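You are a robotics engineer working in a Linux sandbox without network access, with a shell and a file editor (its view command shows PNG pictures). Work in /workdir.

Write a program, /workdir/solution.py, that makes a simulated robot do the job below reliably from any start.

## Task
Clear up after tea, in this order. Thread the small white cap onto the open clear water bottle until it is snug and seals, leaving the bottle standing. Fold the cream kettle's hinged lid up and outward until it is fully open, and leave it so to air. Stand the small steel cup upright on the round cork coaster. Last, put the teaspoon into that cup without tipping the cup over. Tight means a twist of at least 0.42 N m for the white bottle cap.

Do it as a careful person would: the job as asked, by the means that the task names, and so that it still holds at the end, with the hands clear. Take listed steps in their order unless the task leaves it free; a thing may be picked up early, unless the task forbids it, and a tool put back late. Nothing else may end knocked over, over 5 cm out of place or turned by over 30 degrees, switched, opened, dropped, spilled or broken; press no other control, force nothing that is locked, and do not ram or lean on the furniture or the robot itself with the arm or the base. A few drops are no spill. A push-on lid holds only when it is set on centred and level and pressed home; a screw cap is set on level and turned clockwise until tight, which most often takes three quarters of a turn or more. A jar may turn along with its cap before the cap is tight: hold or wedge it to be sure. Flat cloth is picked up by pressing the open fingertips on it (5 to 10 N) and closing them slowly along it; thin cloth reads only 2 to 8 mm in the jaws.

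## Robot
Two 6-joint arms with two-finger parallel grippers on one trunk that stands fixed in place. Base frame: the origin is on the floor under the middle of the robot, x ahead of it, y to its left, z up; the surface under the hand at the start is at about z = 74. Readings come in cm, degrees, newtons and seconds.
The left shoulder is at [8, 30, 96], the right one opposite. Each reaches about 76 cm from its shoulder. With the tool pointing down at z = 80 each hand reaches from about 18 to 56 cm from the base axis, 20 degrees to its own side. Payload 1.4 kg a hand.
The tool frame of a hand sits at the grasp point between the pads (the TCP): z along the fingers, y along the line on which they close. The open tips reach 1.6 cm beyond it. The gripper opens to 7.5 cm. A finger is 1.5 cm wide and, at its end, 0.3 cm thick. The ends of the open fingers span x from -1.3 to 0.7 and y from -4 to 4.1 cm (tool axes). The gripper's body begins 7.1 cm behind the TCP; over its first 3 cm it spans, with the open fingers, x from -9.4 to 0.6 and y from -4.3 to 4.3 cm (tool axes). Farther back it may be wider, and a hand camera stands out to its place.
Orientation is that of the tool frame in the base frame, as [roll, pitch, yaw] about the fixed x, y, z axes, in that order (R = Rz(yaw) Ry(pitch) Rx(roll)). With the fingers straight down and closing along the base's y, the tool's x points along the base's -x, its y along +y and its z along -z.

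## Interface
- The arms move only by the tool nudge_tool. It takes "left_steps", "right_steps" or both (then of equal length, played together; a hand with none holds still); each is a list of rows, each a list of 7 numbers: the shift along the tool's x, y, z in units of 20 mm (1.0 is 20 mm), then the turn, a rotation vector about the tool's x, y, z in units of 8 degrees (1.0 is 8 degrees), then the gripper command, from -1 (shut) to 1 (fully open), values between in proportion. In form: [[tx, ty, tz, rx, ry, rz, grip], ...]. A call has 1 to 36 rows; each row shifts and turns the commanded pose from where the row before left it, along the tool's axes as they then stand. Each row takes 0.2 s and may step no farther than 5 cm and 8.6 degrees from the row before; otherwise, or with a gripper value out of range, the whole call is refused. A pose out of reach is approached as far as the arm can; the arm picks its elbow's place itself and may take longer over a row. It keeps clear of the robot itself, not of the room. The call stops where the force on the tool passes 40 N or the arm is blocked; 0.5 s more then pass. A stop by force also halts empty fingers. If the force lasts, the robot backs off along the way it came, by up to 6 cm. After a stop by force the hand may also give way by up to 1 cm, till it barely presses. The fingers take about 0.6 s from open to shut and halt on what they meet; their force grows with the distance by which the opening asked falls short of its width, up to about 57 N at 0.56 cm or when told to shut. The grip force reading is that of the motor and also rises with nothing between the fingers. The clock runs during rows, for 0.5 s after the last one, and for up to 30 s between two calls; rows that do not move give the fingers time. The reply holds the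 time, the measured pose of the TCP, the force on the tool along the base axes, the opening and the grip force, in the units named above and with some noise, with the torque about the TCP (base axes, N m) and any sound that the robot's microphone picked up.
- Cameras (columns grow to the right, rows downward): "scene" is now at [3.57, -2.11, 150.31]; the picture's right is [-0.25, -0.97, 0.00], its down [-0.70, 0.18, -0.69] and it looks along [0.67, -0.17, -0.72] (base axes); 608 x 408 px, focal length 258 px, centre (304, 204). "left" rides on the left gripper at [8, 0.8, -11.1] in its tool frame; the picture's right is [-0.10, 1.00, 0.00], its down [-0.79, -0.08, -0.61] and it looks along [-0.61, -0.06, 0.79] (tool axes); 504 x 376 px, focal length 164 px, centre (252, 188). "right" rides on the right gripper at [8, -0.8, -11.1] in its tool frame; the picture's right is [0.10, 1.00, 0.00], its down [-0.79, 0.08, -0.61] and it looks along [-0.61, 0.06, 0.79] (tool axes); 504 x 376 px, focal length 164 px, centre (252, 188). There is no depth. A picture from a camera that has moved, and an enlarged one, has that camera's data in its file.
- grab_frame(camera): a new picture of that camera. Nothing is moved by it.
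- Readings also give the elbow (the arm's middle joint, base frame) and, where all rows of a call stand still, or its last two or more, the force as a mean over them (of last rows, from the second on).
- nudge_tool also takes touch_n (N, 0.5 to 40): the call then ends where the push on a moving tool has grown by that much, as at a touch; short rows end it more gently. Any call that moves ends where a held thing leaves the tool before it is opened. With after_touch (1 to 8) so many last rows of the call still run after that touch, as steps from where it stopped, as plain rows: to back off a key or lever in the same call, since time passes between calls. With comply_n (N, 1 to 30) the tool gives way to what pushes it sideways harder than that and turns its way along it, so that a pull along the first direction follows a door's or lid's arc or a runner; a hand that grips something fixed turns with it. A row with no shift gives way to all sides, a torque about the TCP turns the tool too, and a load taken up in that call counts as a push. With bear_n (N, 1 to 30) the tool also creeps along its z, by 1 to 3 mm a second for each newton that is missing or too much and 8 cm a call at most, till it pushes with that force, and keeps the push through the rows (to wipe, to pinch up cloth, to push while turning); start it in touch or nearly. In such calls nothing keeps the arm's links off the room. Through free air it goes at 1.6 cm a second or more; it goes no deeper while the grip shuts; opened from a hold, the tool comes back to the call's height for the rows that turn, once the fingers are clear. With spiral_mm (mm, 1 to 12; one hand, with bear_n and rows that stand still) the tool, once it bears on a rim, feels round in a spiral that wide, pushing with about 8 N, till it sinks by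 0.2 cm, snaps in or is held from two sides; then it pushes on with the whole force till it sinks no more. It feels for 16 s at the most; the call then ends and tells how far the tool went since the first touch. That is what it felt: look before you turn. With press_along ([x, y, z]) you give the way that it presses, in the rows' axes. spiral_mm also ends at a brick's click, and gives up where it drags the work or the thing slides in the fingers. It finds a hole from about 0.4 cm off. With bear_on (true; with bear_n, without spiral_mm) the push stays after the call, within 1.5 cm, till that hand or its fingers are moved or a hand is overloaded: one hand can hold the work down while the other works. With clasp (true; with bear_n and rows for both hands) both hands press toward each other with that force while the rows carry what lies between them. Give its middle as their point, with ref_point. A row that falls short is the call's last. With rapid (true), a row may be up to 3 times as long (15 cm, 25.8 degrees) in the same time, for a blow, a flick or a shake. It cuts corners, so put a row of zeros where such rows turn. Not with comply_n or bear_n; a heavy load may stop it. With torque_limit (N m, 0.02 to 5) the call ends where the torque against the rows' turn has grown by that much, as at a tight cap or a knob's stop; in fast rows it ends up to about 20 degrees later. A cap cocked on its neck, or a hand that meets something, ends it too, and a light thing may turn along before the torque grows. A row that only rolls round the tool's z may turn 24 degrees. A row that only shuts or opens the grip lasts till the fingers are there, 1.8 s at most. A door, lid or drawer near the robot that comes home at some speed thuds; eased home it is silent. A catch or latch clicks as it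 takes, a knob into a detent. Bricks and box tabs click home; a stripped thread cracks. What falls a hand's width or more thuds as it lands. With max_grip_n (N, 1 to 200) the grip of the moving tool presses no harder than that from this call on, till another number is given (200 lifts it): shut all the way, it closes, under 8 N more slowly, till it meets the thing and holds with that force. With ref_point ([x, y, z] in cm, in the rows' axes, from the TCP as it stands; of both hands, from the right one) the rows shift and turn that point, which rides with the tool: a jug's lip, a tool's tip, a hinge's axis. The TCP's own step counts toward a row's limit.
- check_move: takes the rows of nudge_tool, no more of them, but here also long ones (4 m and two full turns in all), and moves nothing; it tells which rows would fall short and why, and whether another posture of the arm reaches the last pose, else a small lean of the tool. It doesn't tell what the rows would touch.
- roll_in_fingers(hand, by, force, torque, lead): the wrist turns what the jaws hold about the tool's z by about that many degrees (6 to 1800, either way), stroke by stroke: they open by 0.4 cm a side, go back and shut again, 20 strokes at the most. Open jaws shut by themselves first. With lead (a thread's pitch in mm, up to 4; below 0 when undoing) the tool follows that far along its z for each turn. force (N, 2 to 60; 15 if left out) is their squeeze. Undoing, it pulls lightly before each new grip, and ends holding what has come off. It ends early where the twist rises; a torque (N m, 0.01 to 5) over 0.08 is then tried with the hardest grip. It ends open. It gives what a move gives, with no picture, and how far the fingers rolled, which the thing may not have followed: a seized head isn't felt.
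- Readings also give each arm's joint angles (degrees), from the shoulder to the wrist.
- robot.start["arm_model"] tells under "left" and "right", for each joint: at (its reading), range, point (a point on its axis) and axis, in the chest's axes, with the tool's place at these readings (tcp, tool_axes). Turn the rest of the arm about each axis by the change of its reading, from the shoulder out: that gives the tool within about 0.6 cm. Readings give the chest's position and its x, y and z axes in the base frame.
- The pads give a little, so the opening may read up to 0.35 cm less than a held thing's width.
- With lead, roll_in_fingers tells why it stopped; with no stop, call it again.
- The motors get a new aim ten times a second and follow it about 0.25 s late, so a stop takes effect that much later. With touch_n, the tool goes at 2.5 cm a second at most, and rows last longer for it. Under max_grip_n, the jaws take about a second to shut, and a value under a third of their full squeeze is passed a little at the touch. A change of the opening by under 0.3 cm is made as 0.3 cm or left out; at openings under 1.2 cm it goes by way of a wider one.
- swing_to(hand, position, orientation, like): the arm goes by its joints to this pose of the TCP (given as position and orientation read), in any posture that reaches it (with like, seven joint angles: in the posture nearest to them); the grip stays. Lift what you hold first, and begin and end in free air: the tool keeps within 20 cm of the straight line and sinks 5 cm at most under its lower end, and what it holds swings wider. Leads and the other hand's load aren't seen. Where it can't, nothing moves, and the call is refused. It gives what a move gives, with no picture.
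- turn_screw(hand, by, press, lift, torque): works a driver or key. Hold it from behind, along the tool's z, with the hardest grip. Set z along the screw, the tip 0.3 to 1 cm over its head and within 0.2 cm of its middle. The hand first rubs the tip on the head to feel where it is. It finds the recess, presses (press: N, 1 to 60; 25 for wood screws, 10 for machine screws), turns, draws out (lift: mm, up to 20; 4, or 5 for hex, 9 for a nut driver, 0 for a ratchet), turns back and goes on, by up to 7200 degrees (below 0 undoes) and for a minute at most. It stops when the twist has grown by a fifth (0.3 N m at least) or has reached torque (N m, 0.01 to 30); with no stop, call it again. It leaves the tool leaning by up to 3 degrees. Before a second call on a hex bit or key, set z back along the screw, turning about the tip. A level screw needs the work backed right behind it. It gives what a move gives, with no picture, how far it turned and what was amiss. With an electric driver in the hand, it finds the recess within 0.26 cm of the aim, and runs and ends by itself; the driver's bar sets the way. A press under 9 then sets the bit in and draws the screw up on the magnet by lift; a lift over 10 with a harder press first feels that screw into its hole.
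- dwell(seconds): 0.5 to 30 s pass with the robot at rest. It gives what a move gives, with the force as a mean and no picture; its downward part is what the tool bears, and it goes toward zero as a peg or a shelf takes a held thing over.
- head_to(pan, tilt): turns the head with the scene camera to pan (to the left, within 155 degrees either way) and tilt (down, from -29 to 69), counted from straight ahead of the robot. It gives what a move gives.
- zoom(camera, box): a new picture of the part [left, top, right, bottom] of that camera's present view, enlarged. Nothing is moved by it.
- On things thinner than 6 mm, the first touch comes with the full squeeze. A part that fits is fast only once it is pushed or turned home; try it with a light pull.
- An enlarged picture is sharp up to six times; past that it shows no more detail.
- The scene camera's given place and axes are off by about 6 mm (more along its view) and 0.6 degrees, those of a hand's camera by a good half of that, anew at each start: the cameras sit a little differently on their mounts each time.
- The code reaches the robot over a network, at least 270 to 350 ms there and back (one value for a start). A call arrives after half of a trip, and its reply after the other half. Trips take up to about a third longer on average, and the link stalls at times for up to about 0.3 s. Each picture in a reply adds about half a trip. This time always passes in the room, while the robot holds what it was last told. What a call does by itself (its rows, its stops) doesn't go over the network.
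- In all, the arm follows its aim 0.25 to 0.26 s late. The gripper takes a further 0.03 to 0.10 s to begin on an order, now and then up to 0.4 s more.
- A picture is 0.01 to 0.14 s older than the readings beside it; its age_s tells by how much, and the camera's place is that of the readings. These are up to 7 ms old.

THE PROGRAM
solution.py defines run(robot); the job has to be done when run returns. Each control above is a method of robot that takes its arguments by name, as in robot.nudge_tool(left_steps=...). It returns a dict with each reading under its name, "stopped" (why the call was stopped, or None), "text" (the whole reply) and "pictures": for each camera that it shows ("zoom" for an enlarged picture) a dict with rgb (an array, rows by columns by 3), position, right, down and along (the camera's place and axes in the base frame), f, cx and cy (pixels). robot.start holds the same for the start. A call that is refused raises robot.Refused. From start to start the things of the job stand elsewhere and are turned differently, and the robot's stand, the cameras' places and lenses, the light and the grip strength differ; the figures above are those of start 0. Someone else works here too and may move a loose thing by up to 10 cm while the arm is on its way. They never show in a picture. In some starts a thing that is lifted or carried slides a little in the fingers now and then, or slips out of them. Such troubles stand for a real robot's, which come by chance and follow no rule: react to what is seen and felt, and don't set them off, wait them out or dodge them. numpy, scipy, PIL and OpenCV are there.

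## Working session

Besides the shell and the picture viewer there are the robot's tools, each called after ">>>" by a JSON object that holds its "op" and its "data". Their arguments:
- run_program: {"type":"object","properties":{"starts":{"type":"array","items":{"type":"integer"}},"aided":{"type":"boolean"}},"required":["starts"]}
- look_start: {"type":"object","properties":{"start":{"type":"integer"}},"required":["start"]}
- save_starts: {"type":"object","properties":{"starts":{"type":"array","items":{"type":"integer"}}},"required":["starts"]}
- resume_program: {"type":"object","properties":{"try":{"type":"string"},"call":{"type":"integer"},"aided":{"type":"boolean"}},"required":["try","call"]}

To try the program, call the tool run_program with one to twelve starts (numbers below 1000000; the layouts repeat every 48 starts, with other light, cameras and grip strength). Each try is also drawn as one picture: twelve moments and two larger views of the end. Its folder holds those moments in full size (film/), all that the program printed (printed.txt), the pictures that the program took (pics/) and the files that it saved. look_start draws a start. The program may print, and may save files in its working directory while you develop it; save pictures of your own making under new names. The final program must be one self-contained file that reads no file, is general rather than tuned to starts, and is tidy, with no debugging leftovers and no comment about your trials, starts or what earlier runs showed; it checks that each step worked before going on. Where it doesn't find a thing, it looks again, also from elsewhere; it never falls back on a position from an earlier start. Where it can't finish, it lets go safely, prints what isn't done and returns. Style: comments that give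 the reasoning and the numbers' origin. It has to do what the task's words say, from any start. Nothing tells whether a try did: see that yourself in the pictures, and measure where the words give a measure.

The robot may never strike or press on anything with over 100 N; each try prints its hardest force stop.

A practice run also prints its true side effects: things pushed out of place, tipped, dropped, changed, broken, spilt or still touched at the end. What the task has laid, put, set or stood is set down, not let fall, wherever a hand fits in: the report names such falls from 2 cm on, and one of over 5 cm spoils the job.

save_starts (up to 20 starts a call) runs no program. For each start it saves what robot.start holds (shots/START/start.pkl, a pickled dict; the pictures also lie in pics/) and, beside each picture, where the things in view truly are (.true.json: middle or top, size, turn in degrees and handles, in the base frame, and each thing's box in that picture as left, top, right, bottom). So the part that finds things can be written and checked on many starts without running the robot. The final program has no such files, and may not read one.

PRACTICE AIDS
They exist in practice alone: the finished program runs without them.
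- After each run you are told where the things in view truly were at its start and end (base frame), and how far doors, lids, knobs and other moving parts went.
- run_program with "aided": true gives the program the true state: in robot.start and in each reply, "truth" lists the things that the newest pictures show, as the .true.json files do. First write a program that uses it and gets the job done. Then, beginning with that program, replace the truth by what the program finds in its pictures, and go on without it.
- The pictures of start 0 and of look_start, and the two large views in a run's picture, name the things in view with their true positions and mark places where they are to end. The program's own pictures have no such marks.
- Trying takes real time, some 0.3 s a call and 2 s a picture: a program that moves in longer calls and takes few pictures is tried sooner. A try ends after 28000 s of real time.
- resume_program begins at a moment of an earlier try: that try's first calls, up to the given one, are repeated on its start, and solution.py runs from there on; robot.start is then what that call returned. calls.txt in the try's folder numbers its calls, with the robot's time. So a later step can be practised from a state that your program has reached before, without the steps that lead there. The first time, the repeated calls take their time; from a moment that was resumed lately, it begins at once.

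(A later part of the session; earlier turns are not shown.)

View /tmp/m.png

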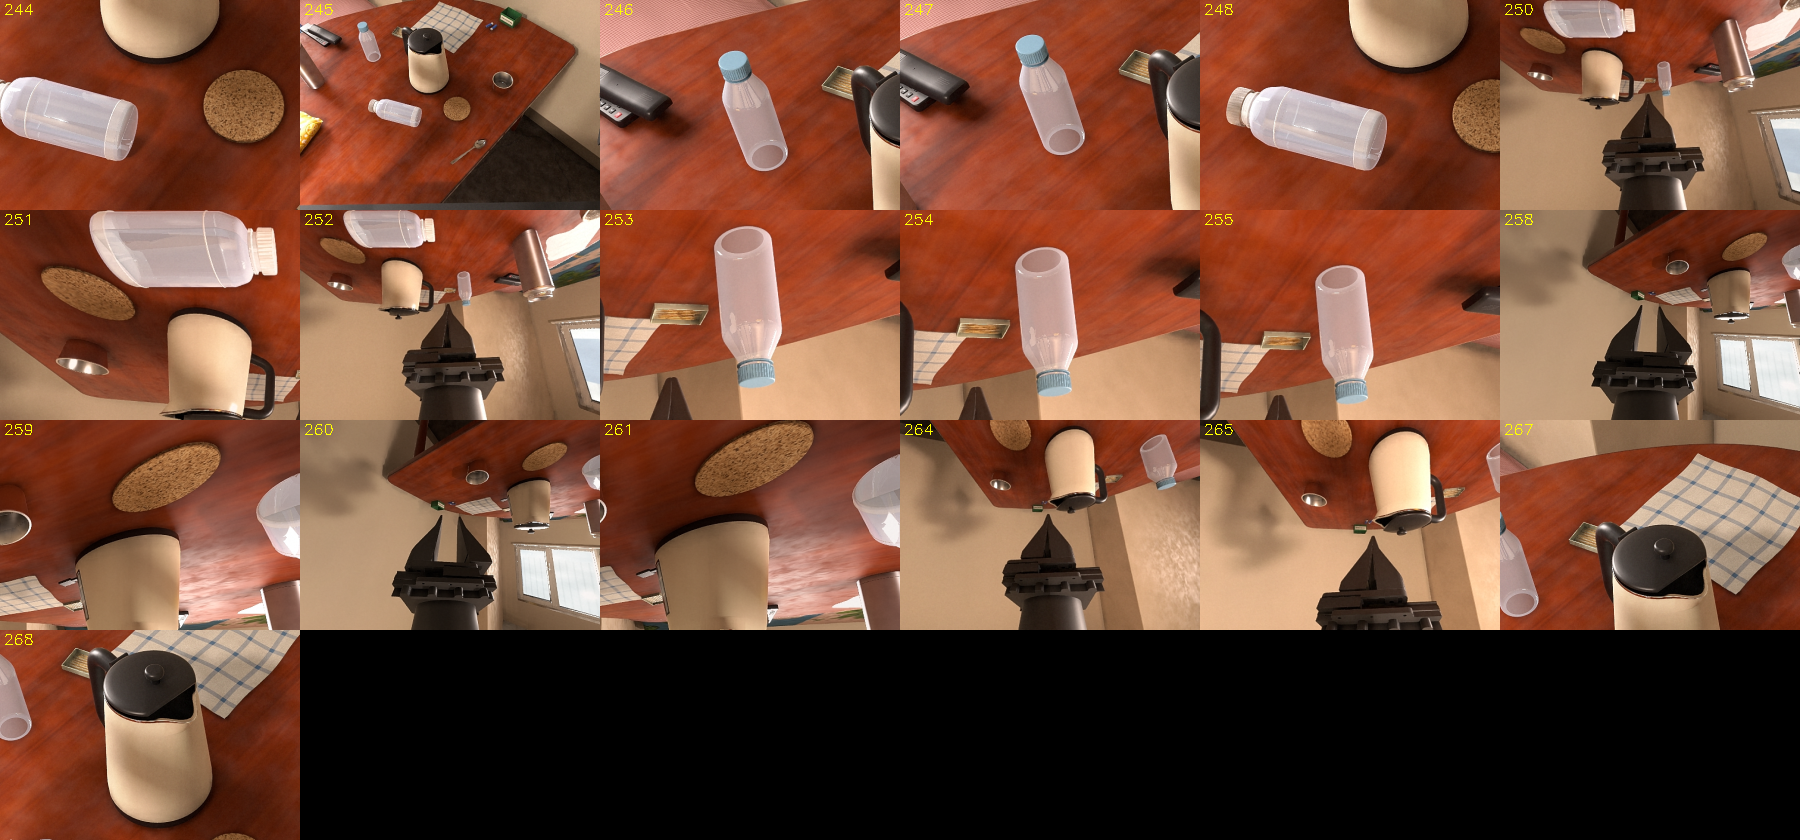

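```bash
cd /workdir && wc -l dev/src/* && cat dev/src/00_head.py dev/src/10_geometry.py dev/src/20_arm.py
```

```text
   14 dev/src/00_head.py
  125 dev/src/10_geometry.py
   98 dev/src/20_arm.py
  156 dev/src/30_view.py
  189 dev/src/40_things.py
  311 dev/src/50_hand.py
  118 dev/src/60_rig.py
  104 dev/src/65_find.py
  113 dev/src/68_carry.py
  227 dev/src/70_bottle.py
  172 dev/src/75_kettle.py
  133 dev/src/80_cup.py
   66 dev/src/85_run.py
   52 dev/src/90_debug.py
 1878 total
"""Clear up after tea: cap the bottle, open the kettle, cup on coaster, spoon in cup.

Lengths are in cm in the base frame; angles are in degrees unless a line says otherwise.
"""
from collections import namedtuple
from contextlib import suppress
from functools import cached_property

import cv2
import numpy as np
from scipy.optimize import least_squares
from scipy.sparse.csgraph import dijkstra
from scipy.spatial.distance import cdist
from scipy.spatial.transform import Rotation


# ---------------------------------------------------------------------------- geometry

TABLE = 74.0
UP = np.array([0.0, 0.0, 1.0])
SIDE = {"left": 1.0, "right": -1.0}
OTHER = {"left": "right", "right": "left"}


def about(axis, angle):
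    """Rotation matrices about coordinate axis 0, 1 or 2; angle may be an array."""
    angle = np.radians(angle)
    i, j = (axis + 1) % 3, (axis + 2) % 3
    R = np.zeros(np.shape(angle) + (3, 3))
    R[..., axis, axis] = 1
    R[..., i, i] = R[..., j, j] = np.cos(angle)
    R[..., j, i] = np.sin(angle)
    R[..., i, j] = -np.sin(angle)
    return R


def turned(vector):
    """Rotation matrix of a rotation vector."""
    return Rotation.from_rotvec(vector, degrees=True).as_matrix()


def turn_of(R):
    """Rotation vector of a rotation matrix."""
    return Rotation.from_matrix(R).as_rotvec(degrees=True)


def aim(heading, lean=0.0, bank=0.0):
    """Tool axes with the fingers down, tipped toward `heading` by `lean` and sideways by `bank`.

    Without bank the jaws close along a level line, across the heading.
    """
    return about(2, heading) @ about(0, bank) @ about(1, 180 - np.asarray(lean, float))


def level(heading):
    """Level unit vectors that point along the headings."""
    return about(2, heading)[..., 0]


def bearing(vector):
    return np.degrees(np.arctan2(vector[..., 1], vector[..., 0]))


def heading_of(R):
    """The heading of tool axes, whatever their lean."""
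    return wrap(bearing(R[..., 1]) - 90)


def wrap(angle):
    return (angle + 180) % 360 - 180


def ramp(value, zero, one):
    """0 at `zero`, 1 at `one`, straight in between."""
    return np.clip((value - zero) / (one - zero), 0, 1)


def grid(*values):
    """All combinations of the values, as one flat array for each."""
    return [v.ravel().astype(float) for v in np.meshgrid(*values, indexing="ij")]


class Pose:
    """A frame (or an array of frames): origin p and axes R."""

    def __init__(self, p, R):
        self.p, self.R = np.asarray(p, float), np.asarray(R, float)

    def __matmul__(self, other):
        return Pose(self.at(other.p), self.R @ other.R)

    def __getitem__(self, index):
        return Pose(np.broadcast_to(self.p, self.R.shape[:-1])[index], self.R[index])

    def at(self, local):
        """Where a point given in this frame lies."""
        return self.p + (self.R @ np.asarray(local, float)[..., None])[..., 0]

    def inverse(self):
        back = np.swapaxes(self.R, -1, -2)
        return Pose(-(back @ self.p[..., None])[..., 0], back)

    def shifted(self, by):
        return Pose(self.p + by, self.R)

    def corrected(self, error):
        """Shifted by error[:3] and turned about its origin by the rotation vector error[3:]."""
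        return Pose(self.p + error[:3], turned(error[3:]) @ self.R)

    def error_to(self, other):
        return np.r_[other.p - self.p, turn_of(other.R @ self.R.T)]

    def distance(self, other, per_degree=0.1):
        error = self.error_to(other)
        return max(np.linalg.norm(error[:3]), per_degree * np.linalg.norm(error[3:]))

    def swung(self, pivot, R):
        """Turned by R about the point `pivot`."""
        return Pose(pivot + (R @ (self.p - pivot)[..., None])[..., 0], R @ self.R)


def placing(local, point, R):
    """The pose with axes R that puts its own point `local` on `point`."""
    return Pose(point - R @ np.asarray(local, float), R)


def between_poses(poses, step, turn):
    """The poses with as many more between them as keep each step within `step` cm and `turn` degrees."""
    path = [poses[0]]
    for here, there in zip(poses, poses[1:]):
        count = max(1, int(np.ceil(here.distance(there, step / turn) / step)))
        path += [here.corrected(here.error_to(there) * k / count) for k in range(1, count + 1)]
    return path


def on_table(camera, rays):
    """Where rays, given in a camera's axes, meet the table."""
    rays = rays @ camera.R.T
    return camera.p + rays * (TABLE - camera.p[2]) / np.minimum(rays[..., 2:], -1e-3)


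# ---------------------------------------------------------------------------- arm model

# Link lengths and joint ranges as in robot.start["arm_model"]. The joints used here are heading,
# shoulder, elbow, wrist pitch, wrist yaw (0 is straight) and roll.
ARM_BASE = {hand: np.array([6.0, 30.0 * side, 96.0]) for hand, side in SIDE.items()}
SHOULDER, UPPER_ARM, WRIST = 2.0, 26.4, 7.4
FOREARM = np.array([-6.0, 0.0, 24.5])
HAND = np.array([4.4, 0.0, 16.6])
ELBOW_STRAIGHT = np.degrees(np.arctan2(-FOREARM[0], FOREARM[2]))
JOINT_LOW = np.array([-140, -88, ELBOW_STRAIGHT + 8, -88, -88, -118])  # a straight arm is slow to come to rest
JOINT_HIGH = np.array([140, 118, 175, 88, 88, 118])
OPEN = 7.5
HARDEST = 200  # N: as a limit of the grip, this lifts it


def links(hand, q):
    """Shoulder, elbow, wrist pitch point, wrist yaw frame and tool frame at the joint angles q."""
    q = np.asarray(q, float)
    plane = about(2, q[..., 0])
    shoulder = ARM_BASE[hand] + SHOULDER * plane[..., 0]
    elbow = shoulder + UPPER_ARM * (plane @ about(1, q[..., 1]))[..., 2]
    wrist = elbow + plane @ about(1, q[..., 1] + q[..., 2]) @ FOREARM
    R = plane @ about(1, q[..., 1] + q[..., 2] + q[..., 3])
    yaw = Pose(wrist + WRIST * R[..., 2], R)
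    R = R @ about(0, q[..., 4]) @ about(2, q[..., 5])
    return shoulder, elbow, wrist, yaw, Pose(yaw.p + R @ HAND, R)


def forward(hand, q):
    return links(hand, q)[-1]


def inverse(hand, tool):
    """Joint angles (elbow up) for tool poses. Out of reach, the elbow angle leaves its range."""
    centre = tool.p - tool.R @ HAND - ARM_BASE[hand]
    heading = bearing(centre)
    M = about(2, -heading) @ tool.R
    pitch = np.arctan2(M[..., 0, 2], M[..., 2, 2]) % (2 * np.pi)
    out = np.hypot(centre[..., 0], centre[..., 1]) - SHOULDER - WRIST * np.sin(pitch)
    up = centre[..., 2] - WRIST * np.cos(pitch)
    fore = np.linalg.norm(FOREARM)
    cosine = (out ** 2 + up ** 2 - UPPER_ARM ** 2 - fore ** 2) / (2 * UPPER_ARM * fore)
    bend = np.sign(1 - cosine) * np.arccos(np.clip(1 - np.abs(1 - cosine), -1, 1))
    shoulder = np.degrees(np.arctan2(out, up) - np.arctan2(fore * np.sin(bend), UPPER_ARM + fore * np.cos(bend)))
    elbow = np.degrees(bend) + ELBOW_STRAIGHT
    return np.stack([heading, shoulder, elbow, np.degrees(pitch) - shoulder - elbow,
                     -np.degrees(np.arcsin(np.clip(M[..., 1, 2], -1, 1))),
                     np.degrees(np.arctan2(M[..., 1, 0], M[..., 1, 1]))], -1)


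def slack(q):
    """Degrees left to the nearest end of a joint's range."""
    return np.minimum(q - JOINT_LOW, JOINT_HIGH - q).min(-1)


# The hand as balls (x, y, z, radius in tool axes), from the given outline and from side views.
# A finger's y counts outward from its pad.
FINGER_BALLS = np.array([[-0.3, 0.2, 0.9, 0.7], [-0.5, 0.5, -0.6, 1.0], [-1.2, 0.9, -2.4, 1.5],
                         [-2.3, 1.4, -4.8, 2.2], [-1.6, 1.6, -7.8, 2.2], [-6.4, 1.2, -8.4, 2.4]])
FINGER_COUNT = 8  # the first so many of an arm's balls are the fingers proper
PALM_BALLS = np.array([[-2.2, 0, -9.0, 3.0], [-6.6, 0, -9.0, 3.0], [-4.4, 0, -12.5, 3.3], [-4.4, 0, -16.6, 3.5],
                       [1.0, 0, -12.5, 1.3], [3.5, 0, -12.3, 1.3], [6.0, 0, -12.1, 1.3], [8.6, 0, -11.9, 2.1]])


def arm_balls(hand, q, gap, load=None):
    """Middles and radii of balls that cover an arm; `load` adds balls that ride with the tool."""
    shoulder, elbow, wrist, yaw, tool = links(hand, q)
    finger = FINGER_BALLS + [0, gap / 2, 0, 0]
    fingers = np.stack([finger, finger * [1, -1, 1, 1]], 1).reshape(-1, 4)
    riding = np.vstack([fingers, PALM_BALLS] + ([] if load is None else [load]))
    along = [wrist + (elbow - wrist) * t for t in (0, 0.2, 0.4, 0.6, 0.8, 1)]
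    along += [elbow + (shoulder - elbow) * t for t in (0.25, 0.5, 0.75)]
    along += [yaw.at([-6.3, 0, 0]), yaw.at([-5.5, 0, -4.0])]  # the wrist yaw motor
    along += [wrist - 18.5 * (about(2, q[..., 0]) @ about(1, q[..., 1] + q[..., 2]))[..., 2]]  # the forearm's crook
    radii = [4.3, 4, 4, 4, 4.5, 5.5, 4.5, 4.5, 4.5, 4.0, 3.5, 5.5]
    middles = tool.p[..., None, :] + riding[:, :3] @ np.swapaxes(tool.R, -1, -2)
    return np.concatenate([middles, np.stack(along, -2)], -2), np.r_[riding[:, 3], radii]


def gap_to_posts(points, posts):
    """Distance from each point to the nearest of some upright cylinders (x, y, radius, top)."""
    x, y, radius, top = np.transpose(posts)
    aside = np.hypot(points[..., :1] - x, points[..., 1:2] - y) - radius
    above = points[..., 2:] - top
    return (np.hypot(np.maximum(aside, 0), np.maximum(above, 0)) + np.minimum(np.maximum(aside, above), 0)).min(-1)


def gap_to_trunk(points):
    """Distance from each point to the beam that carries the arms; check_move shows where that ends."""
    beyond = points[..., [0, 2]] - [16.0, 87.5]
    return np.linalg.norm(np.maximum(beyond, 0), axis=-1) + np.minimum(beyond.max(-1), 0)


def gap_to_balls(points, middles, radii):
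    """Distance from each point to an arm, less 1 cm: the robot refuses to come very near itself."""
    return (cdist(points.reshape(-1, 3), middles) - radii).min(-1).reshape(points.shape[:-1]) - 1.0
```

```bash
cd /workdir && cat dev/src/50_hand.py dev/src/60_rig.py
```

```text
# ---------------------------------------------------------------------------- one arm

class Setback(Exception):
    """An attempt didn't work; the step looks again and starts over."""


# What parts an arm from its readings: six joint offsets, the shift and tilt of its base, the wrist's
# sag at a level hand, and the shift and turn of its camera. The spreads follow the robot's data.
ERROR_USUAL = np.r_[np.zeros(11), 0.5, np.zeros(6)]
ERROR_SPREAD = np.array([1, 1, 1, 3, 3, 3, 0.8, 0.8, 0.2, 0.8, 0.8, 0.15, 0.3, 0.3, 0.3, 0.35, 0.35, 0.35])
# Measured on the joints: the lag (degrees) at which each begins to move, and its stiffness (N m a degree).
FRICTION = np.array([0.2, 0.6, 0.42, 0.38, 0.27, 0.27])
STIFFNESS = np.array([1.4, 1.4, 1.4, 0.18, 0.18, 0.18])


class Load:
    """A thing in the fingers: its pose in the tool's frame, where it was taken, and how wide it is there."""

    def __init__(self, name, held, home, width):
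        self.name, self.held, self.home, self.width = name, held, home, width
        self.shape = SHAPES[name]

    def balls(self):
        return np.array([[*self.held.at([x, 0, height / 2]), radius] for x, radius, height in self.shape.posts])

    def upright(self, place, heading):
        """The tool's pose, with this heading, that has the thing stand at `place`."""
        tool = self.held.inverse()
        return Pose(place, about(2, heading - heading_of(tool.R))) @ tool


class Arm:
    """Moves one arm in true coordinates, that is, with its calibrated errors taken out."""

    def __init__(self, rig, hand):
        self.rig, self.hand = rig, hand
        self.errors = ERROR_USUAL.copy()
        self.mount = self.read.inverse() @ View(rig.readings["pictures"][hand]).given
        self.sightings = []  # joint angles, rays and table points of each registered picture
        self.command, self.grip = self.read, 1.0
        self.engaged = False  # the fingers are on or round something
        self.load = None
        self.random = np.random.default_rng(0)

    @property
    def read(self):
        angles = self.rig.readings[self.hand + "_orientation"]
        return Pose(self.rig.readings[self.hand + "_position"],
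                    Rotation.from_euler("xyz", angles, degrees=True).as_matrix())

    @property
    def q(self):
        return inverse(self.hand, self.read)

    @property
    def pose(self):
        return self.true_pose(self.q)

    @property
    def gap(self):
        return self.rig.readings[self.hand + "_finger_gap"]

    @property
    def torque(self):
        return self.rig.readings[self.hand + "_ft_torque"]

    def base(self, errors):
        R = turned([errors[9], errors[10], 0])
        return Pose(ARM_BASE[self.hand] + errors[6:9] - R @ ARM_BASE[self.hand], R)

    @staticmethod
    def offsets(q, errors):
        sag = errors[11] * np.sin(np.radians(q[..., 1:4].sum(-1, keepdims=True)))
        return errors[:6] + sag * np.eye(6)[3]

    def true_pose(self, q, errors=None):
        errors = self.errors if errors is None else errors
        return self.base(errors) @ forward(self.hand, q + self.offsets(q, errors))

    def camera(self, q, errors=None):
        errors = self.errors if errors is None else errors
        return self.true_pose(q, errors) @ self.mount.corrected(errors[12:])

    def joints(self, pose):
        """The joint readings at which the tool truly has this pose."""
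        q = inverse(self.hand, self.base(self.errors).inverse() @ pose)
        return q - self.offsets(q, self.errors)

    def slack(self, q):
        """Room to the ends of the joints' ranges, for the motors and for the links alike."""
        return np.minimum(slack(q), slack(q + self.offsets(q, self.errors)))

    def balls(self, q=None, gap=None):
        q = self.q if q is None else q
        middles, radii = arm_balls(self.hand, q + self.offsets(q, self.errors), self.gap if gap is None else gap,
                                   self.load and self.load.balls())
        return self.base(self.errors).at(middles), radii

    def room(self, q, gap=None, but=(), touch=(), other_arm=None):
        """Clearance of the arm at joint angles q from the table, the robot itself and the known things.

        Things named in `but` don't count; those in `touch`, and the "table", don't count for the fingers.
        """
        middles, radii = self.balls(q, gap)
        is_finger = np.arange(len(radii)) < FINGER_COUNT
        gaps = {name: gap_to_posts(middles, thing.posts())
                for name, thing in self.rig.things.items() if name not in but}
        gaps["table"], gaps["trunk"] = middles[..., 2] - TABLE, gap_to_trunk(middles)
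        gaps["arm"] = gap_to_balls(middles, *(other_arm or self.rig.arms[OTHER[self.hand]].balls()))
        return np.min([gap - radii + 3.0 * is_finger * (name in touch) for name, gap in gaps.items()], 0).min(-1)

    def margin(self, poses, **how):
        """How safe true poses are, in cm of room; past 2 degrees left in a joint, 2 more count as 1 cm."""
        q = self.joints(poses)
        return np.minimum(self.room(q, **how), self.slack(q) / 2 - 1)

    def stretch(self, *poses):
        """The cost, like 0 to 2 cm of margin, of a nearly straight arm, which has no reach left for corrections."""
        return 2 * ramp(np.min([self.joints(pose)[..., 2] for pose in poses], 0) - ELBOW_STRAIGHT, 35, 0)

    def follow(self, way, push=None, **options):
        """Takes the joints through the readings `way`, a row each; returns why it was stopped, or None.

        Each joint's command runs ahead of it by its friction, and by what it takes to `push`.
        """
        last, commands = self.q, []
        lead = np.clip(inverse(self.hand, self.command) - last, -FRICTION, FRICTION)
        for q in way:
            lead, last = np.clip(lead + 8 * (q - last), -FRICTION, FRICTION), q
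            commands.append(forward(self.hand, q + lead + (0 if push is None else self.give(q, push))))
        return self.send(commands, **options)

    def send(self, commands, **options):
        """Plays commanded poses as rows; returns why it was stopped, or None."""
        longer = 3 if options.get("rapid") else 1
        path = between_poses([self.command] + commands, 4.7 * longer, 8.2 * longer)
        for first in range(0, len(path) - 1, 36):
            part = path[first:first + 37]
            rows = [[*(a.R.T @ (b.p - a.p) / 2).tolist(), *(turn_of(a.R.T @ b.R) / 8).tolist(), self.grip]
                    for a, b in zip(part, part[1:])]
            reply = self.rig.call("nudge_tool", **{self.hand + "_steps": rows}, **options)
            stopped, self.command = reply["stopped"], part[-1]
            if stopped or "out of reach" in reply["text"]:
                for arm in self.rig.arms.values() if stopped else [self]:  # a stop cuts both arms' commands short
                    arm.rest()
            self.feel_load(stopped)
            if stopped:
                return stopped
        return None

    def rest(self):
        """Makes the command known again, as rows only add to it: a swing to the present pose sets it outright."""
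        now = self.rig.call("dwell", seconds=0.5)
        self.command = self.read
        with suppress(Setback):
            self.rig.call("swing_to", hand=self.hand, position=now[self.hand + "_position"],
                          orientation=now[self.hand + "_orientation"], like=now[self.hand + "_joint angles"])

    def give(self, q, push):
        """How far the joints give under a force (N) and a torque (N m) of the tool, in base axes."""
        here = forward(self.hand, q)
        slopes = np.array([here.error_to(forward(self.hand, q + 0.1 * step)) * 10 for step in np.eye(6)])
        return slopes @ (np.asarray(push) * np.repeat([np.degrees(0.01), 1], 3)) / STIFFNESS

    def pushing(self, q, force):
        """The command that makes the tool, held at joint angles q, push with this force."""
        return forward(self.hand, q + self.give(q, np.r_[force, 0, 0, 0]))

    def slide(self, *poses, step=1.5, turn=5.0, **options):
        """Straight through true poses, by at most `step` cm and `turn` degrees in 0.2 s."""
        path = between_poses([self.pose, *poses], step, turn)
        return self.follow([self.joints(pose) for pose in path[1:]], **options)

    def glide(self, way):
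        """Follows a way through free air. There, how the joints lag shows where the command truly lies."""
        before = way[-2] if len(way) > 1 else self.q
        if self.follow(way) or self.pose.distance(self.true_pose(way[-1])) > 2:
            self.rest()
            raise Setback(f"the {self.hand} hand was held up on its way")
        lead = inverse(self.hand, self.command) - self.q
        moving = (np.abs(way[-1] - before) > 0.3) & (np.abs(self.q - before) > 0.15)
        lead = np.where(moving, (lead + FRICTION * np.sign(way[-1] - before)) / 2, lead)
        self.command = forward(self.hand, self.q + np.clip(lead, -FRICTION - 0.2, FRICTION + 0.2))

    def reach(self, pose, within=0.15, step=1.5):
        """Straight through free air to a true pose.

        The motors scatter by about 1 mm, and in height by 2 mm, or 4 mm at a long reach; so it may take tries.
        Later ones pass with up to twice as much, since a fair try is a better end than whatever the last one brings.
        """
        for tries in range(1, 9):
            self.glide([self.joints(on) for on in between_poses([self.pose, pose], step, 5.0)[1:]])
            miss = np.linalg.norm(self.pose.error_to(pose) * [1, 1, 0.5, 0.08, 0.08, 0.08])
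            log("  reach", tries, miss / within)
            if miss < within * (1 + (tries - 1) / 7):
                return
            if tries % 4 == 0:
                self.rest()  # if something holds the hand, the tries have wound up its command

    def jaws(self, gap, squeeze=None):
        """Sets the opening; with `squeeze` (N) the jaws shut and hold with that force."""
        self.grip = float(np.clip(2 * gap / OPEN - 1, -1, 1))
        options = {} if squeeze is None else {"max_grip_n": squeeze}
        self.rig.call("nudge_tool", **{self.hand + "_steps": [[0.0] * 6 + [self.grip]]}, **options)

    def let_go(self, gap):
        self.slide(self.pose)  # takes the strain out of the joints, which would else fling the thing
        self.jaws(gap)

    def withdraw(self, gap=None):
        """Opens to `gap`, if it is given, and backs off along the fingers till they are clear."""
        self.load = None
        if gap is not None:
            self.let_go(gap)
        self.engaged = False
        self.slide(self.pose.shifted(-7 * self.pose.R[:, 2]), step=1.0)

    def feel_load(self, stopped):
        """Notices a load that has slipped out. Till it is seen again, it is taken to lie below the hand.

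        A spoon that has only rolled onto its flat side still keeps the jaws 2 mm apart.
        """
        if self.load and (self.gap < max(self.load.width - 1.0, 0.1) or "left the tool" in (stopped or "")):
            load, self.load = self.load, None
            pose = self.pose @ load.held
            self.rig.things[load.name] = Thing(load.shape, Pose([*pose.p[:2], TABLE], about(2, heading_of(pose.R))))
            raise Setback(f"the {load.name} slipped out of the fingers")

    def route(self, goal):
        """Joint angles along a clear way to the joint angles `goal`, or None.

        The way is the shortest through a cloud of random postures, whose links are checked only
        as they are needed. It keeps 2.5 cm clear, less near an end that has less.
        """
        ends = np.array([self.q, goal])
        end_room, end_points = self.room(ends), self.true_pose(ends).p

        def clear(q):
            away = np.linalg.norm(self.true_pose(q).p[:, None] - end_points, axis=-1)
            return self.room(q) >= np.minimum(2.5, (end_room - 0.25 + 0.15 * away).min(-1))

        def between(a, b):
            return np.linspace(a, b, int(np.abs(b - a).max() / 2.5) + 2)

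        if clear(between(*ends)).all():
            return between(*ends)
        for spread, count in ((1.0, 300), (2.0, 900)):
            share = np.clip(self.random.uniform(-0.3, 1.3, (count, 1)), 0, 1)
            scatter = self.random.normal(0, [12, 16, 16, 16, 10, 15], (count, 6))
            cloud = ends[0] + share * (ends[1] - ends[0]) + spread * scatter * self.random.uniform(0.2, 1, (count, 1))
            tips = self.true_pose(cloud).p
            # Over the part of the table whose things are known, and not toward the robot's own trunk.
            fit = (self.slack(cloud) > 2) & (tips[:, 0] > 20) & (np.abs(tips[:, 1]) < 45) & clear(cloud)
            nodes = np.vstack([ends, cloud[fit]])
            cost = np.linalg.norm((nodes[:, None] - nodes) * [1, 1, 0.7, 0.5, 0.4, 0.25], axis=-1) ** 1.15
            checked = set()
            for _ in range(400):
                length, before = dijkstra(cost, indices=1, return_predecessors=True)
                if not np.isfinite(length[0]):
                    break
                way = [0]
                while way[-1] != 1:
                    way.append(before[way[-1]])
                legs = list(zip(way, way[1:]))
                blocked = [leg for leg in legs if leg not in checked and not clear(between(*nodes[list(leg)])).all()]
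                if not blocked:
                    return np.vstack([between(*nodes[list(leg)]) for leg in legs])
                checked.update(legs)
                for a, b in blocked:
                    cost[a, b] = cost[b, a] = 0
        return None

    def travel(self, pose, step=3.0):
        """Goes to a pose in free air, round whatever is in the way."""
        way = self.route(self.joints(pose))
        if way is None:
            raise Setback(f"no clear way for the {self.hand} hand")
        path, kept = forward(self.hand, way), [0]
        for k in range(1, len(way) - 1):
            if path[kept[-1]].distance(path[k + 1], per_degree=step / 7) > step:
                kept.append(k)
        self.glide(way[kept[1:] + [len(way) - 1]])
        if self.pose.distance(pose) > 0.4:
            self.reach(pose, within=0.4)

    def park(self):
        """Back and outward, where the arm hides nothing on the table from the head."""
        pose = Pose([27, 38 * SIDE[self.hand], 97], aim(15 * SIDE[self.hand]))
        if self.pose.distance(pose) > 3:
            self.travel(pose)

    def grain_misses(self, errors, ground=None):
        """How far, under these errors, the registered pictures' grain lies from where it belongs."""
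        cameras = self.camera(np.array([seen[0] for seen in self.sightings]), errors)
        misses = []
        for k, (_, rays, points) in enumerate(self.sightings):
            points = points if ground is None else ground(points)
            # The angle is what is measured: 1 mm at 20 cm is about what the model leaves over.
            scale = 0.005 * np.linalg.norm(points - cameras.p[k], axis=1, keepdims=True) + 0.1
            misses.append(((on_table(cameras[k], rays) - points)[:, :2] / scale).ravel())
        return misses

    def refit(self):
        """Fits the errors to all registered pictures; the newest, nearest to the work, counts most."""
        def misses(errors):
            *older, newest = self.grain_misses(errors)
            return np.concatenate(older + [2.5 * newest, (errors - ERROR_USUAL) / ERROR_SPREAD])

        self.errors = least_squares(misses, self.errors, x_scale=ERROR_SPREAD, max_nfev=6).x


# ---------------------------------------------------------------------------- the whole robot

class Rig:
    """The robot, its calibration and what it knows of the table."""

    def __init__(self, robot):
        self.robot, self.readings = robot, robot.start
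        self.things = {}  # where each thing that stands free was last seen
        self.cap = "off"  # then "on" the bottle's neck, then "tight"
        self.cap_turn = 0.0  # how far it has been screwed on
        self.arms = {hand: Arm(self, hand) for hand in SIDE}
        self.head_error = np.zeros(6)
        self.whole = {}  # the newest whole picture of each camera
        self.chart = None

    def call(self, name, **arguments):
        try:
            reply = getattr(self.robot, name)(**arguments)
        except self.robot.Refused as refusal:
            raise Setback(f"the robot refused {name}: {refusal}") from refusal
        if "left_position" in reply:
            self.readings = reply
        return reply

    def picture(self, camera, box=None):
        """A new view with its true pose, and with the arms masked."""
        if box is None:
            view = self.whole[camera] = View(self.call("grab_frame", camera=camera)["pictures"][camera])
        else:
            view = View(self.call("zoom", camera=camera, box=[float(edge) for edge in box])["pictures"]["zoom"])
            view.wood_tint = view.wood_tint if view.wood_seen else self.whole[camera].wood_tint
        if camera == "scene":
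            view.pose = view.given.corrected(self.head_error)
        else:
            view.pose = self.arms[camera].camera(self.arms[camera].q)
        for hand, arm in self.arms.items():
            view.hide_hand(arm.pose, arm.gap)
            if hand != camera:
                view.hide_balls(*arm.balls())
        return view

    def close_up(self, camera, points, margin=1.0):
        """A view enlarged so that it holds the points with `margin` cm to spare."""
        whole = self.whole[camera]
        pose = whole.pose if camera == "scene" else self.arms[camera].camera(self.arms[camera].q)
        points = np.reshape(points, (-1, 3))
        pixels = whole.project(points, pose)
        spare = margin * whole.f / max(((points - pose.p) @ pose.R[:, 2]).min(), 5)
        low, high = pixels.min(0) - spare, pixels.max(0) + spare
        size = whole.size * np.clip(((high - low) / whole.size).max(), 1 / 6, 1)
        corner = np.clip((low + high - size) / 2, 0, whole.size - size)
        return self.picture(camera, [*corner, *(corner + size)])

    def sight(self, arm, rough=False):
        """A whole picture from a free hand, whose grain also refines that arm's calibration."""
        view = self.picture(arm.hand)
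        found = (not rough and register(self.chart, view, rough=False)) or register(self.chart, view, rough=True)
        if found and (rough or np.linalg.norm(view.pose.error_to(found[0])[:3]) < 2.0):
            some = np.linspace(0, len(found[1]) - 1, min(40, len(found[1]) // 2)).astype(int)
            arm.sightings.append((arm.q, found[1][some], found[2][some]))
            arm.refit()
            view.pose = arm.camera(arm.q)
        return view

    def draw_chart(self, views):
        """Merges the grain in the head's views; sharper views count more."""
        layers = [(*grain(view), view.f ** 2) for view in views]
        weight = sum(shown * sharp for _, shown, sharp in layers)
        merged = sum(streaks * shown * sharp for streaks, shown, sharp in layers) / (weight + 1)
        self.chart = merged.astype(np.float32), (weight > 0).astype(np.float32)

    def calibrate(self):
        """Finds the errors of both arms and of the head's camera.

        The table's grain is the target: the head charts it, and the hands look at it from postures
        that work all joints. These lie above the bottle's height and short of the kettle.
        """
        for arm in self.arms.values():
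            arm.sightings.clear()
            arm.slide(arm.pose.shifted((98 - arm.pose.p[2]) * UP))
            arm.park()
        self.call("head_to", pan=0, tilt=55)
        self.picture("scene")
        views = [self.close_up("scene", [[18, y, TABLE], [18, y + 45, TABLE], [80, y + 22, TABLE]]) for y in (-45, 0)]
        self.draw_chart(views)
        for hand, arm in self.arms.items():
            side = SIDE[hand]
            self.sight(arm, rough=True)
            for x, y, z, heading, lean, bank in ((36, 24, 98, 65, 0, 0), (45, 22, 101, -5, 42, 0),
                                                 (43, 2, 100, -35, 22, 0), (30, 4, 98, -60, 5, 20),
                                                 (34, 16, 98, -100, 0, 0), (26, 24, 98, -20, 5, -22)):
                arm.travel(Pose([x, y * side, z], aim(heading * side, lean, bank * side)))
                self.sight(arm, rough=True)
            arm.park()
            if len(arm.sightings) < 3:
                raise Setback(f"the {hand} hand's camera shows too little of the table")
        head, arms = views[0].pose, list(self.arms.values())

        def ground(head_error):
            """Where charted points truly lie, if the head's camera is off by so much."""
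            return lambda points: on_table(head.corrected(head_error), (points - head.p) @ head.R)

        def misses(x):
            parts = [x[:6] / 0.6]
            for arm, errors in zip(arms, x[6:].reshape(2, -1)):
                parts += arm.grain_misses(errors, ground(x[:6])) + [(errors - ERROR_USUAL) / ERROR_SPREAD]
            return np.concatenate(parts)

        x = least_squares(misses, np.concatenate([np.zeros(6)] + [arm.errors for arm in arms]), max_nfev=10).x
        for arm, errors in zip(arms, x[6:].reshape(2, -1)):
            arm.errors = errors
            arm.sightings = [(q, rays, ground(x[:6])(points)) for q, rays, points in arm.sightings]
        self.head_error = x[:6]
        for view in views + [self.whole["scene"]]:
            view.pose = view.given.corrected(self.head_error)
        self.draw_chart(views)
```

```bash
cd /workdir && cat dev/src/75_kettle.py dev/src/85_run.py
```

```text
# ---------------------------------------------------------------------------- step 2: the kettle

LID_OPEN = 82.0
RIM = 19.6  # the height of the spout's rim
LID_PLATE = np.maximum(ring(5.7, 0, -6.2), [-10.5, -9, 0])  # in the lid's frame: a disc with a straight front edge
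LOWER_FACE, TIP_TOP = np.array([0.65, 0, 0.3]), np.array([-0.8, 0, 1.6])  # on the shut fingers, in tool axes


def lid_frame(kettle, angle):
    """The lid's frame, with its origin on the hinge."""
    return kettle.pose @ Pose(HINGE, about(1, angle))


def on_knob(kettle, heading, lean, angle=0.0):
    """The grip on the knob at a lid angle. The knob pivots between the pads, so the hand keeps its lean."""
    lid = lid_frame(kettle, angle)
    return placing([-0.5, 0, 0.3], lid.at(KNOB - HINGE + 0.1 * UP), lid.R @ aim(heading, lean) @ about(1, -angle))


def on_spout(kettle, side, heading, lean):
    """Shut fingers that lie across the rim of the spout's left or right wall, clear of the lid."""
    return kettle.pose @ placing(LOWER_FACE, [-6.9, 1.7 * side, RIM], aim(heading, lean))


def under_lid(kettle, side, heading, lean, depth):
    """Shut fingers that reach in over the rim, `depth` past the lid's front edge."""
    return kettle.pose @ placing(TIP_TOP, [-3.6, 2.6 * side, RIM + 2.3] + depth * level(heading), aim(heading, lean))


def on_underside(kettle, heading, lean, angle):
    """Shut fingertips on the lid's underside at a lid angle; off its middle line, they would swivel the kettle."""
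    return placing(TIP_TOP, lid_frame(kettle, angle).at([-7.0, 0, -1.05]), kettle.pose.R @ aim(heading, lean))


def plan_lid(rig):
    """The hand that works the lid, its helper, and a heading and lean for each of their four parts."""
    kettle = rig.things["kettle"]
    arm = min(rig.arms.values(), key=lambda arm: np.linalg.norm(kettle.p - ARM_BASE[arm.hand]))
    helper, side = rig.arms[OTHER[arm.hand]], SIDE[arm.hand]
    far = (np.full((1, 3), 1e3), np.zeros(1))  # stands for another arm that is out of the way

    def choose(who, what, poses, gap, other_arm, liked, costs, least_lean=58):
        """The best heading (counted toward the hand's inner side) and lean; `costs` are per degree from `liked`."""
        inward, lean = grid(range(-20, 76, 5), range(least_lean, 92, 4))
        heading = -SIDE[who.hand] * inward
        way = poses(heading, lean)
        margin = np.min([who.margin(pose, gap=gap, touch=["kettle"], other_arm=other_arm) for pose in way], 0)
        k = best_of(margin, np.abs(np.column_stack([inward, lean]) - liked) @ costs + who.stretch(*way), what)
        log(what, who.hand, heading[k], lean[k], margin[k].round(2))
        return heading[k], lean[k]

    def lifting(*how):
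        return [on_knob(kettle, *how, angle) for angle in (0, 30)]

    def pressing(*how):
        return [on_spout(kettle, -side, *how)]

    def propping(*how):
        return [under_lid(kettle, -side, *how, depth) for depth in (-2, 2)]

    def pushing(*how):
        return [under_lid(kettle, side, *how, 2)] + [on_underside(kettle, *how, angle) for angle in (50, 90)]

    knob = choose(arm, "take the knob", lifting, 5.0, far, (35, 70), (0.02, 0.03))
    shut, raised = (arm.balls(arm.joints(on_knob(kettle, *knob, angle)), gap=2.3) for angle in (0, 28))
    press = choose(helper, "hold the kettle down", pressing, 0.0, shut, (45, 78), (0.01, 0.02))
    prop = choose(helper, "prop the lid", propping, 0.0, raised, (40, 86), (0.01, 0.03))
    push = choose(arm, "push the lid up", pushing, 0.0, far, (25, 82), (0.01, 0.03), least_lean=78)
    return arm, helper, knob, press, prop, push


def tug_lid(arm, helper, knob, spout):
    """Frees the lid from its catch, which may take more than the kettle weighs: the helper holds the kettle down.

    The arm is a soft spring out here, and a steady pull would fling it up when the catch gives.
    So it tugs, a little harder each time, and falls back to 3 N. True if the lid came up.
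    With the kettle's own 15 N, a press of 17 N outweighs any catch; much more would count as a blocked arm.
    """
    q, helper_q = arm.joints(knob), helper.joints(spout)
    height, press = arm.pose.p[2], 0.0

    def press_with(force):
        steps = int(abs(force - press) / 1.5) + 2
        if helper.send([helper.pushing(helper_q, -f * UP) for f in np.linspace(press, force, steps)[1:]]):
            raise Setback("the kettle can't be held down")
        return force

    for pull in np.arange(6, 33, 2.0):
        press = press_with(min(0.8 * pull, 17.0))
        tug = np.r_[np.linspace(3, pull, 5)[1:], np.linspace(pull, 3, 4)[1:]]
        stopped = arm.send([arm.pushing(q, f * UP) for f in tug], rapid=True)
        log("tug", pull, arm.pose.p[2] - height, arm.gap, stopped)
        if stopped or arm.gap < 1.5:
            raise Setback("the knob slipped from the fingers")
        if arm.pose.p[2] > height + 1.8:
            break
    press_with(0.0)
    helper.slide(spout.shifted(0.8 * UP))
    return arm.pose.p[2] > height + 1.0


def lift_lid(rig, arm, helper, knob, press, prop):
    """Lifts the lid by its knob till the helper's fingers fit under it, and leaves it lying on them."""
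    side = SIDE[arm.hand]
    grip = on_knob(rig.things["kettle"], *knob)
    arm.jaws(5.0)
    arm.travel(grip.shifted(UP - 4 * grip.R[:, 2]))
    look_again(rig, "kettle", ["scene"], ways=SHIFTED)  # the hand hides the handle, which shows the turn
    kettle = rig.things["kettle"]
    grip, spout = on_knob(kettle, *knob), on_spout(kettle, -side, *press)
    arm.engaged = True
    arm.reach(grip, step=0.6, within=0.25)
    arm.jaws(0, squeeze=HARDEST)
    if not 1.7 < arm.gap < 2.8:
        raise Setback("the knob isn't between the fingers")
    helper.jaws(0)
    helper.travel(spout.shifted(1.5 * UP - 4 * spout.R[:, 2]))
    helper.engaged = True
    helper.reach(spout.shifted(0.6 * UP), step=0.6, within=0.25)
    if not tug_lid(arm, helper, grip, spout):
        raise Setback("the kettle's lid doesn't give")
    arm.slide(*[on_knob(kettle, *knob, angle) for angle in (20, 24, 28)], step=0.6)
    helper.reach(under_lid(kettle, -side, *prop, -2.5), within=0.3)
    helper.slide(under_lid(kettle, -side, *prop, 2), step=0.6)
    arm.withdraw(5.0)


def see_lid(rig):
    """The lid's angle, by the dark plate that the head sees above a raised lid's hinge; 0 if there is none."""
    kettle = rig.locate("kettle")
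    view = rig.close_up("scene", kettle.pose.at(lathe((8, 18), (8, 32))))
    angles, turns = grid(range(62, 92, 2), range(-14, 15, 2))  # the work may have turned the kettle a little
    scores = []
    for angle, turn in zip(angles, turns):
        lid = lid_frame(kettle, angle).swung(kettle.p, about(2, turn))
        points, normals = outline(view, [lid.at(LID_PLATE)], 0.3)
        inside, outside = (sample(view.tint[..., 2], view.project(points + way * normals)) for way in (-0.3, 0.3))
        scores.append(ramp(outside - inside, 0, 0.6).mean())
    log("lid", angles[np.argmax(scores)], max(scores), tr("kettle", "kettle lid"))
    return angles[np.argmax(scores)] * (max(scores) > 0.55)  # a raised lid scores about 0.9, a shut one 0.3


def open_kettle(rig):
    """One hand lifts the lid by its knob, the other props it, and the first pushes it up from below.

    The hand can't follow the knob all the way: it ends up behind the lid, out of reach. Short of
    about 70 degrees the lid would fall shut again.
    """
    rig.spot("kettle")
    is_shut = see_lid(rig) == 0
    arm, helper, knob, press, prop, push = plan_lid(rig)
    if is_shut:
        lift_lid(rig, arm, helper, knob, press, prop)
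    kettle, side = rig.things["kettle"], SIDE[arm.hand]
    arm.jaws(0)
    (arm.reach if is_shut else arm.travel)(under_lid(kettle, side, *push, -3.5))
    arm.engaged = True
    arm.slide(under_lid(kettle, side, *push, 2), step=0.6)
    if is_shut:
        helper.withdraw()
    kettle.shape = OPEN_KETTLE
    # The 5 degrees past the lid's stop are taken up by the soft joints.
    arm.slide(*[on_underside(kettle, *push, angle) for angle in np.linspace(40, LID_OPEN + 5, 12)], step=0.6)
    arm.withdraw()


def is_open(rig):
    seen_open = see_lid(rig) >= LID_OPEN - 6  # the sight is good to some 3 degrees
    rig.things["kettle"].shape = OPEN_KETTLE if seen_open else KETTLE
    return seen_open


# ---------------------------------------------------------------------------- the job

Step = namedtuple("Step", "name do holds")
STEPS = (Step("screw the cap onto the bottle", cap_bottle, is_capped),
         Step("open the kettle's lid", open_kettle, is_open),
         Step("stand the cup on the coaster", stand_cup, is_on_coaster),
         Step("put the spoon into the cup", put_spoon, is_in_cup))
ROUNDS = 16  # one for each step, one for the last check, and the rest for setbacks


def get_bearings(rig):
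    """Calibrates and finds all things, as they are in the way of the steps that don't need them."""
    rig.calibrate()
    for name in SHAPES:
        with suppress(Setback):
            rig.locate(name)


def recover(rig):
    """Lets what may have fallen come to rest, and sees what has changed before the arms move."""
    rig.call("dwell", seconds=1.0)
    rig.survey()


def give_up(rig):
    """Clears the hands. A load that can't be put back is lowered till it meets something."""
    with suppress(Setback):
        clear_hands(rig)
    for arm in rig.arms.values():
        with suppress(Setback):
            if arm.load:
                arm.slide(arm.pose.shifted((TABLE - arm.pose.p[2]) * UP), step=0.5, touch_n=10)
            if arm.engaged:
                arm.withdraw(min(arm.gap + 2.4, OPEN))


def run(robot):
    """In each round the hands are cleared, the steps are checked in order, and the first that doesn't hold is done."""
    rig = Rig(robot)
    to_do, troubled = STEPS, False
    for rounds_left in reversed(range(ROUNDS)):
        try:
            if not rig.things:
                get_bearings(rig)
            elif troubled:
                recover(rig)
            troubled = False
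            clear_hands(rig)
            rig.survey()
            to_do = list(STEPS)
            while to_do and to_do[0].holds(rig):
                to_do.pop(0)
            if not to_do:
                print("All is done.")
                return
            if rounds_left:
                log("STEP", to_do[0].name)
                to_do[0].do(rig)
        except Setback as setback:
            print(f"Setback: {setback}.")
            log("SETBACK", setback)
            troubled = True
    give_up(rig)
    print(f"Not done: {'; '.join(step.name for step in to_do)}.")
```

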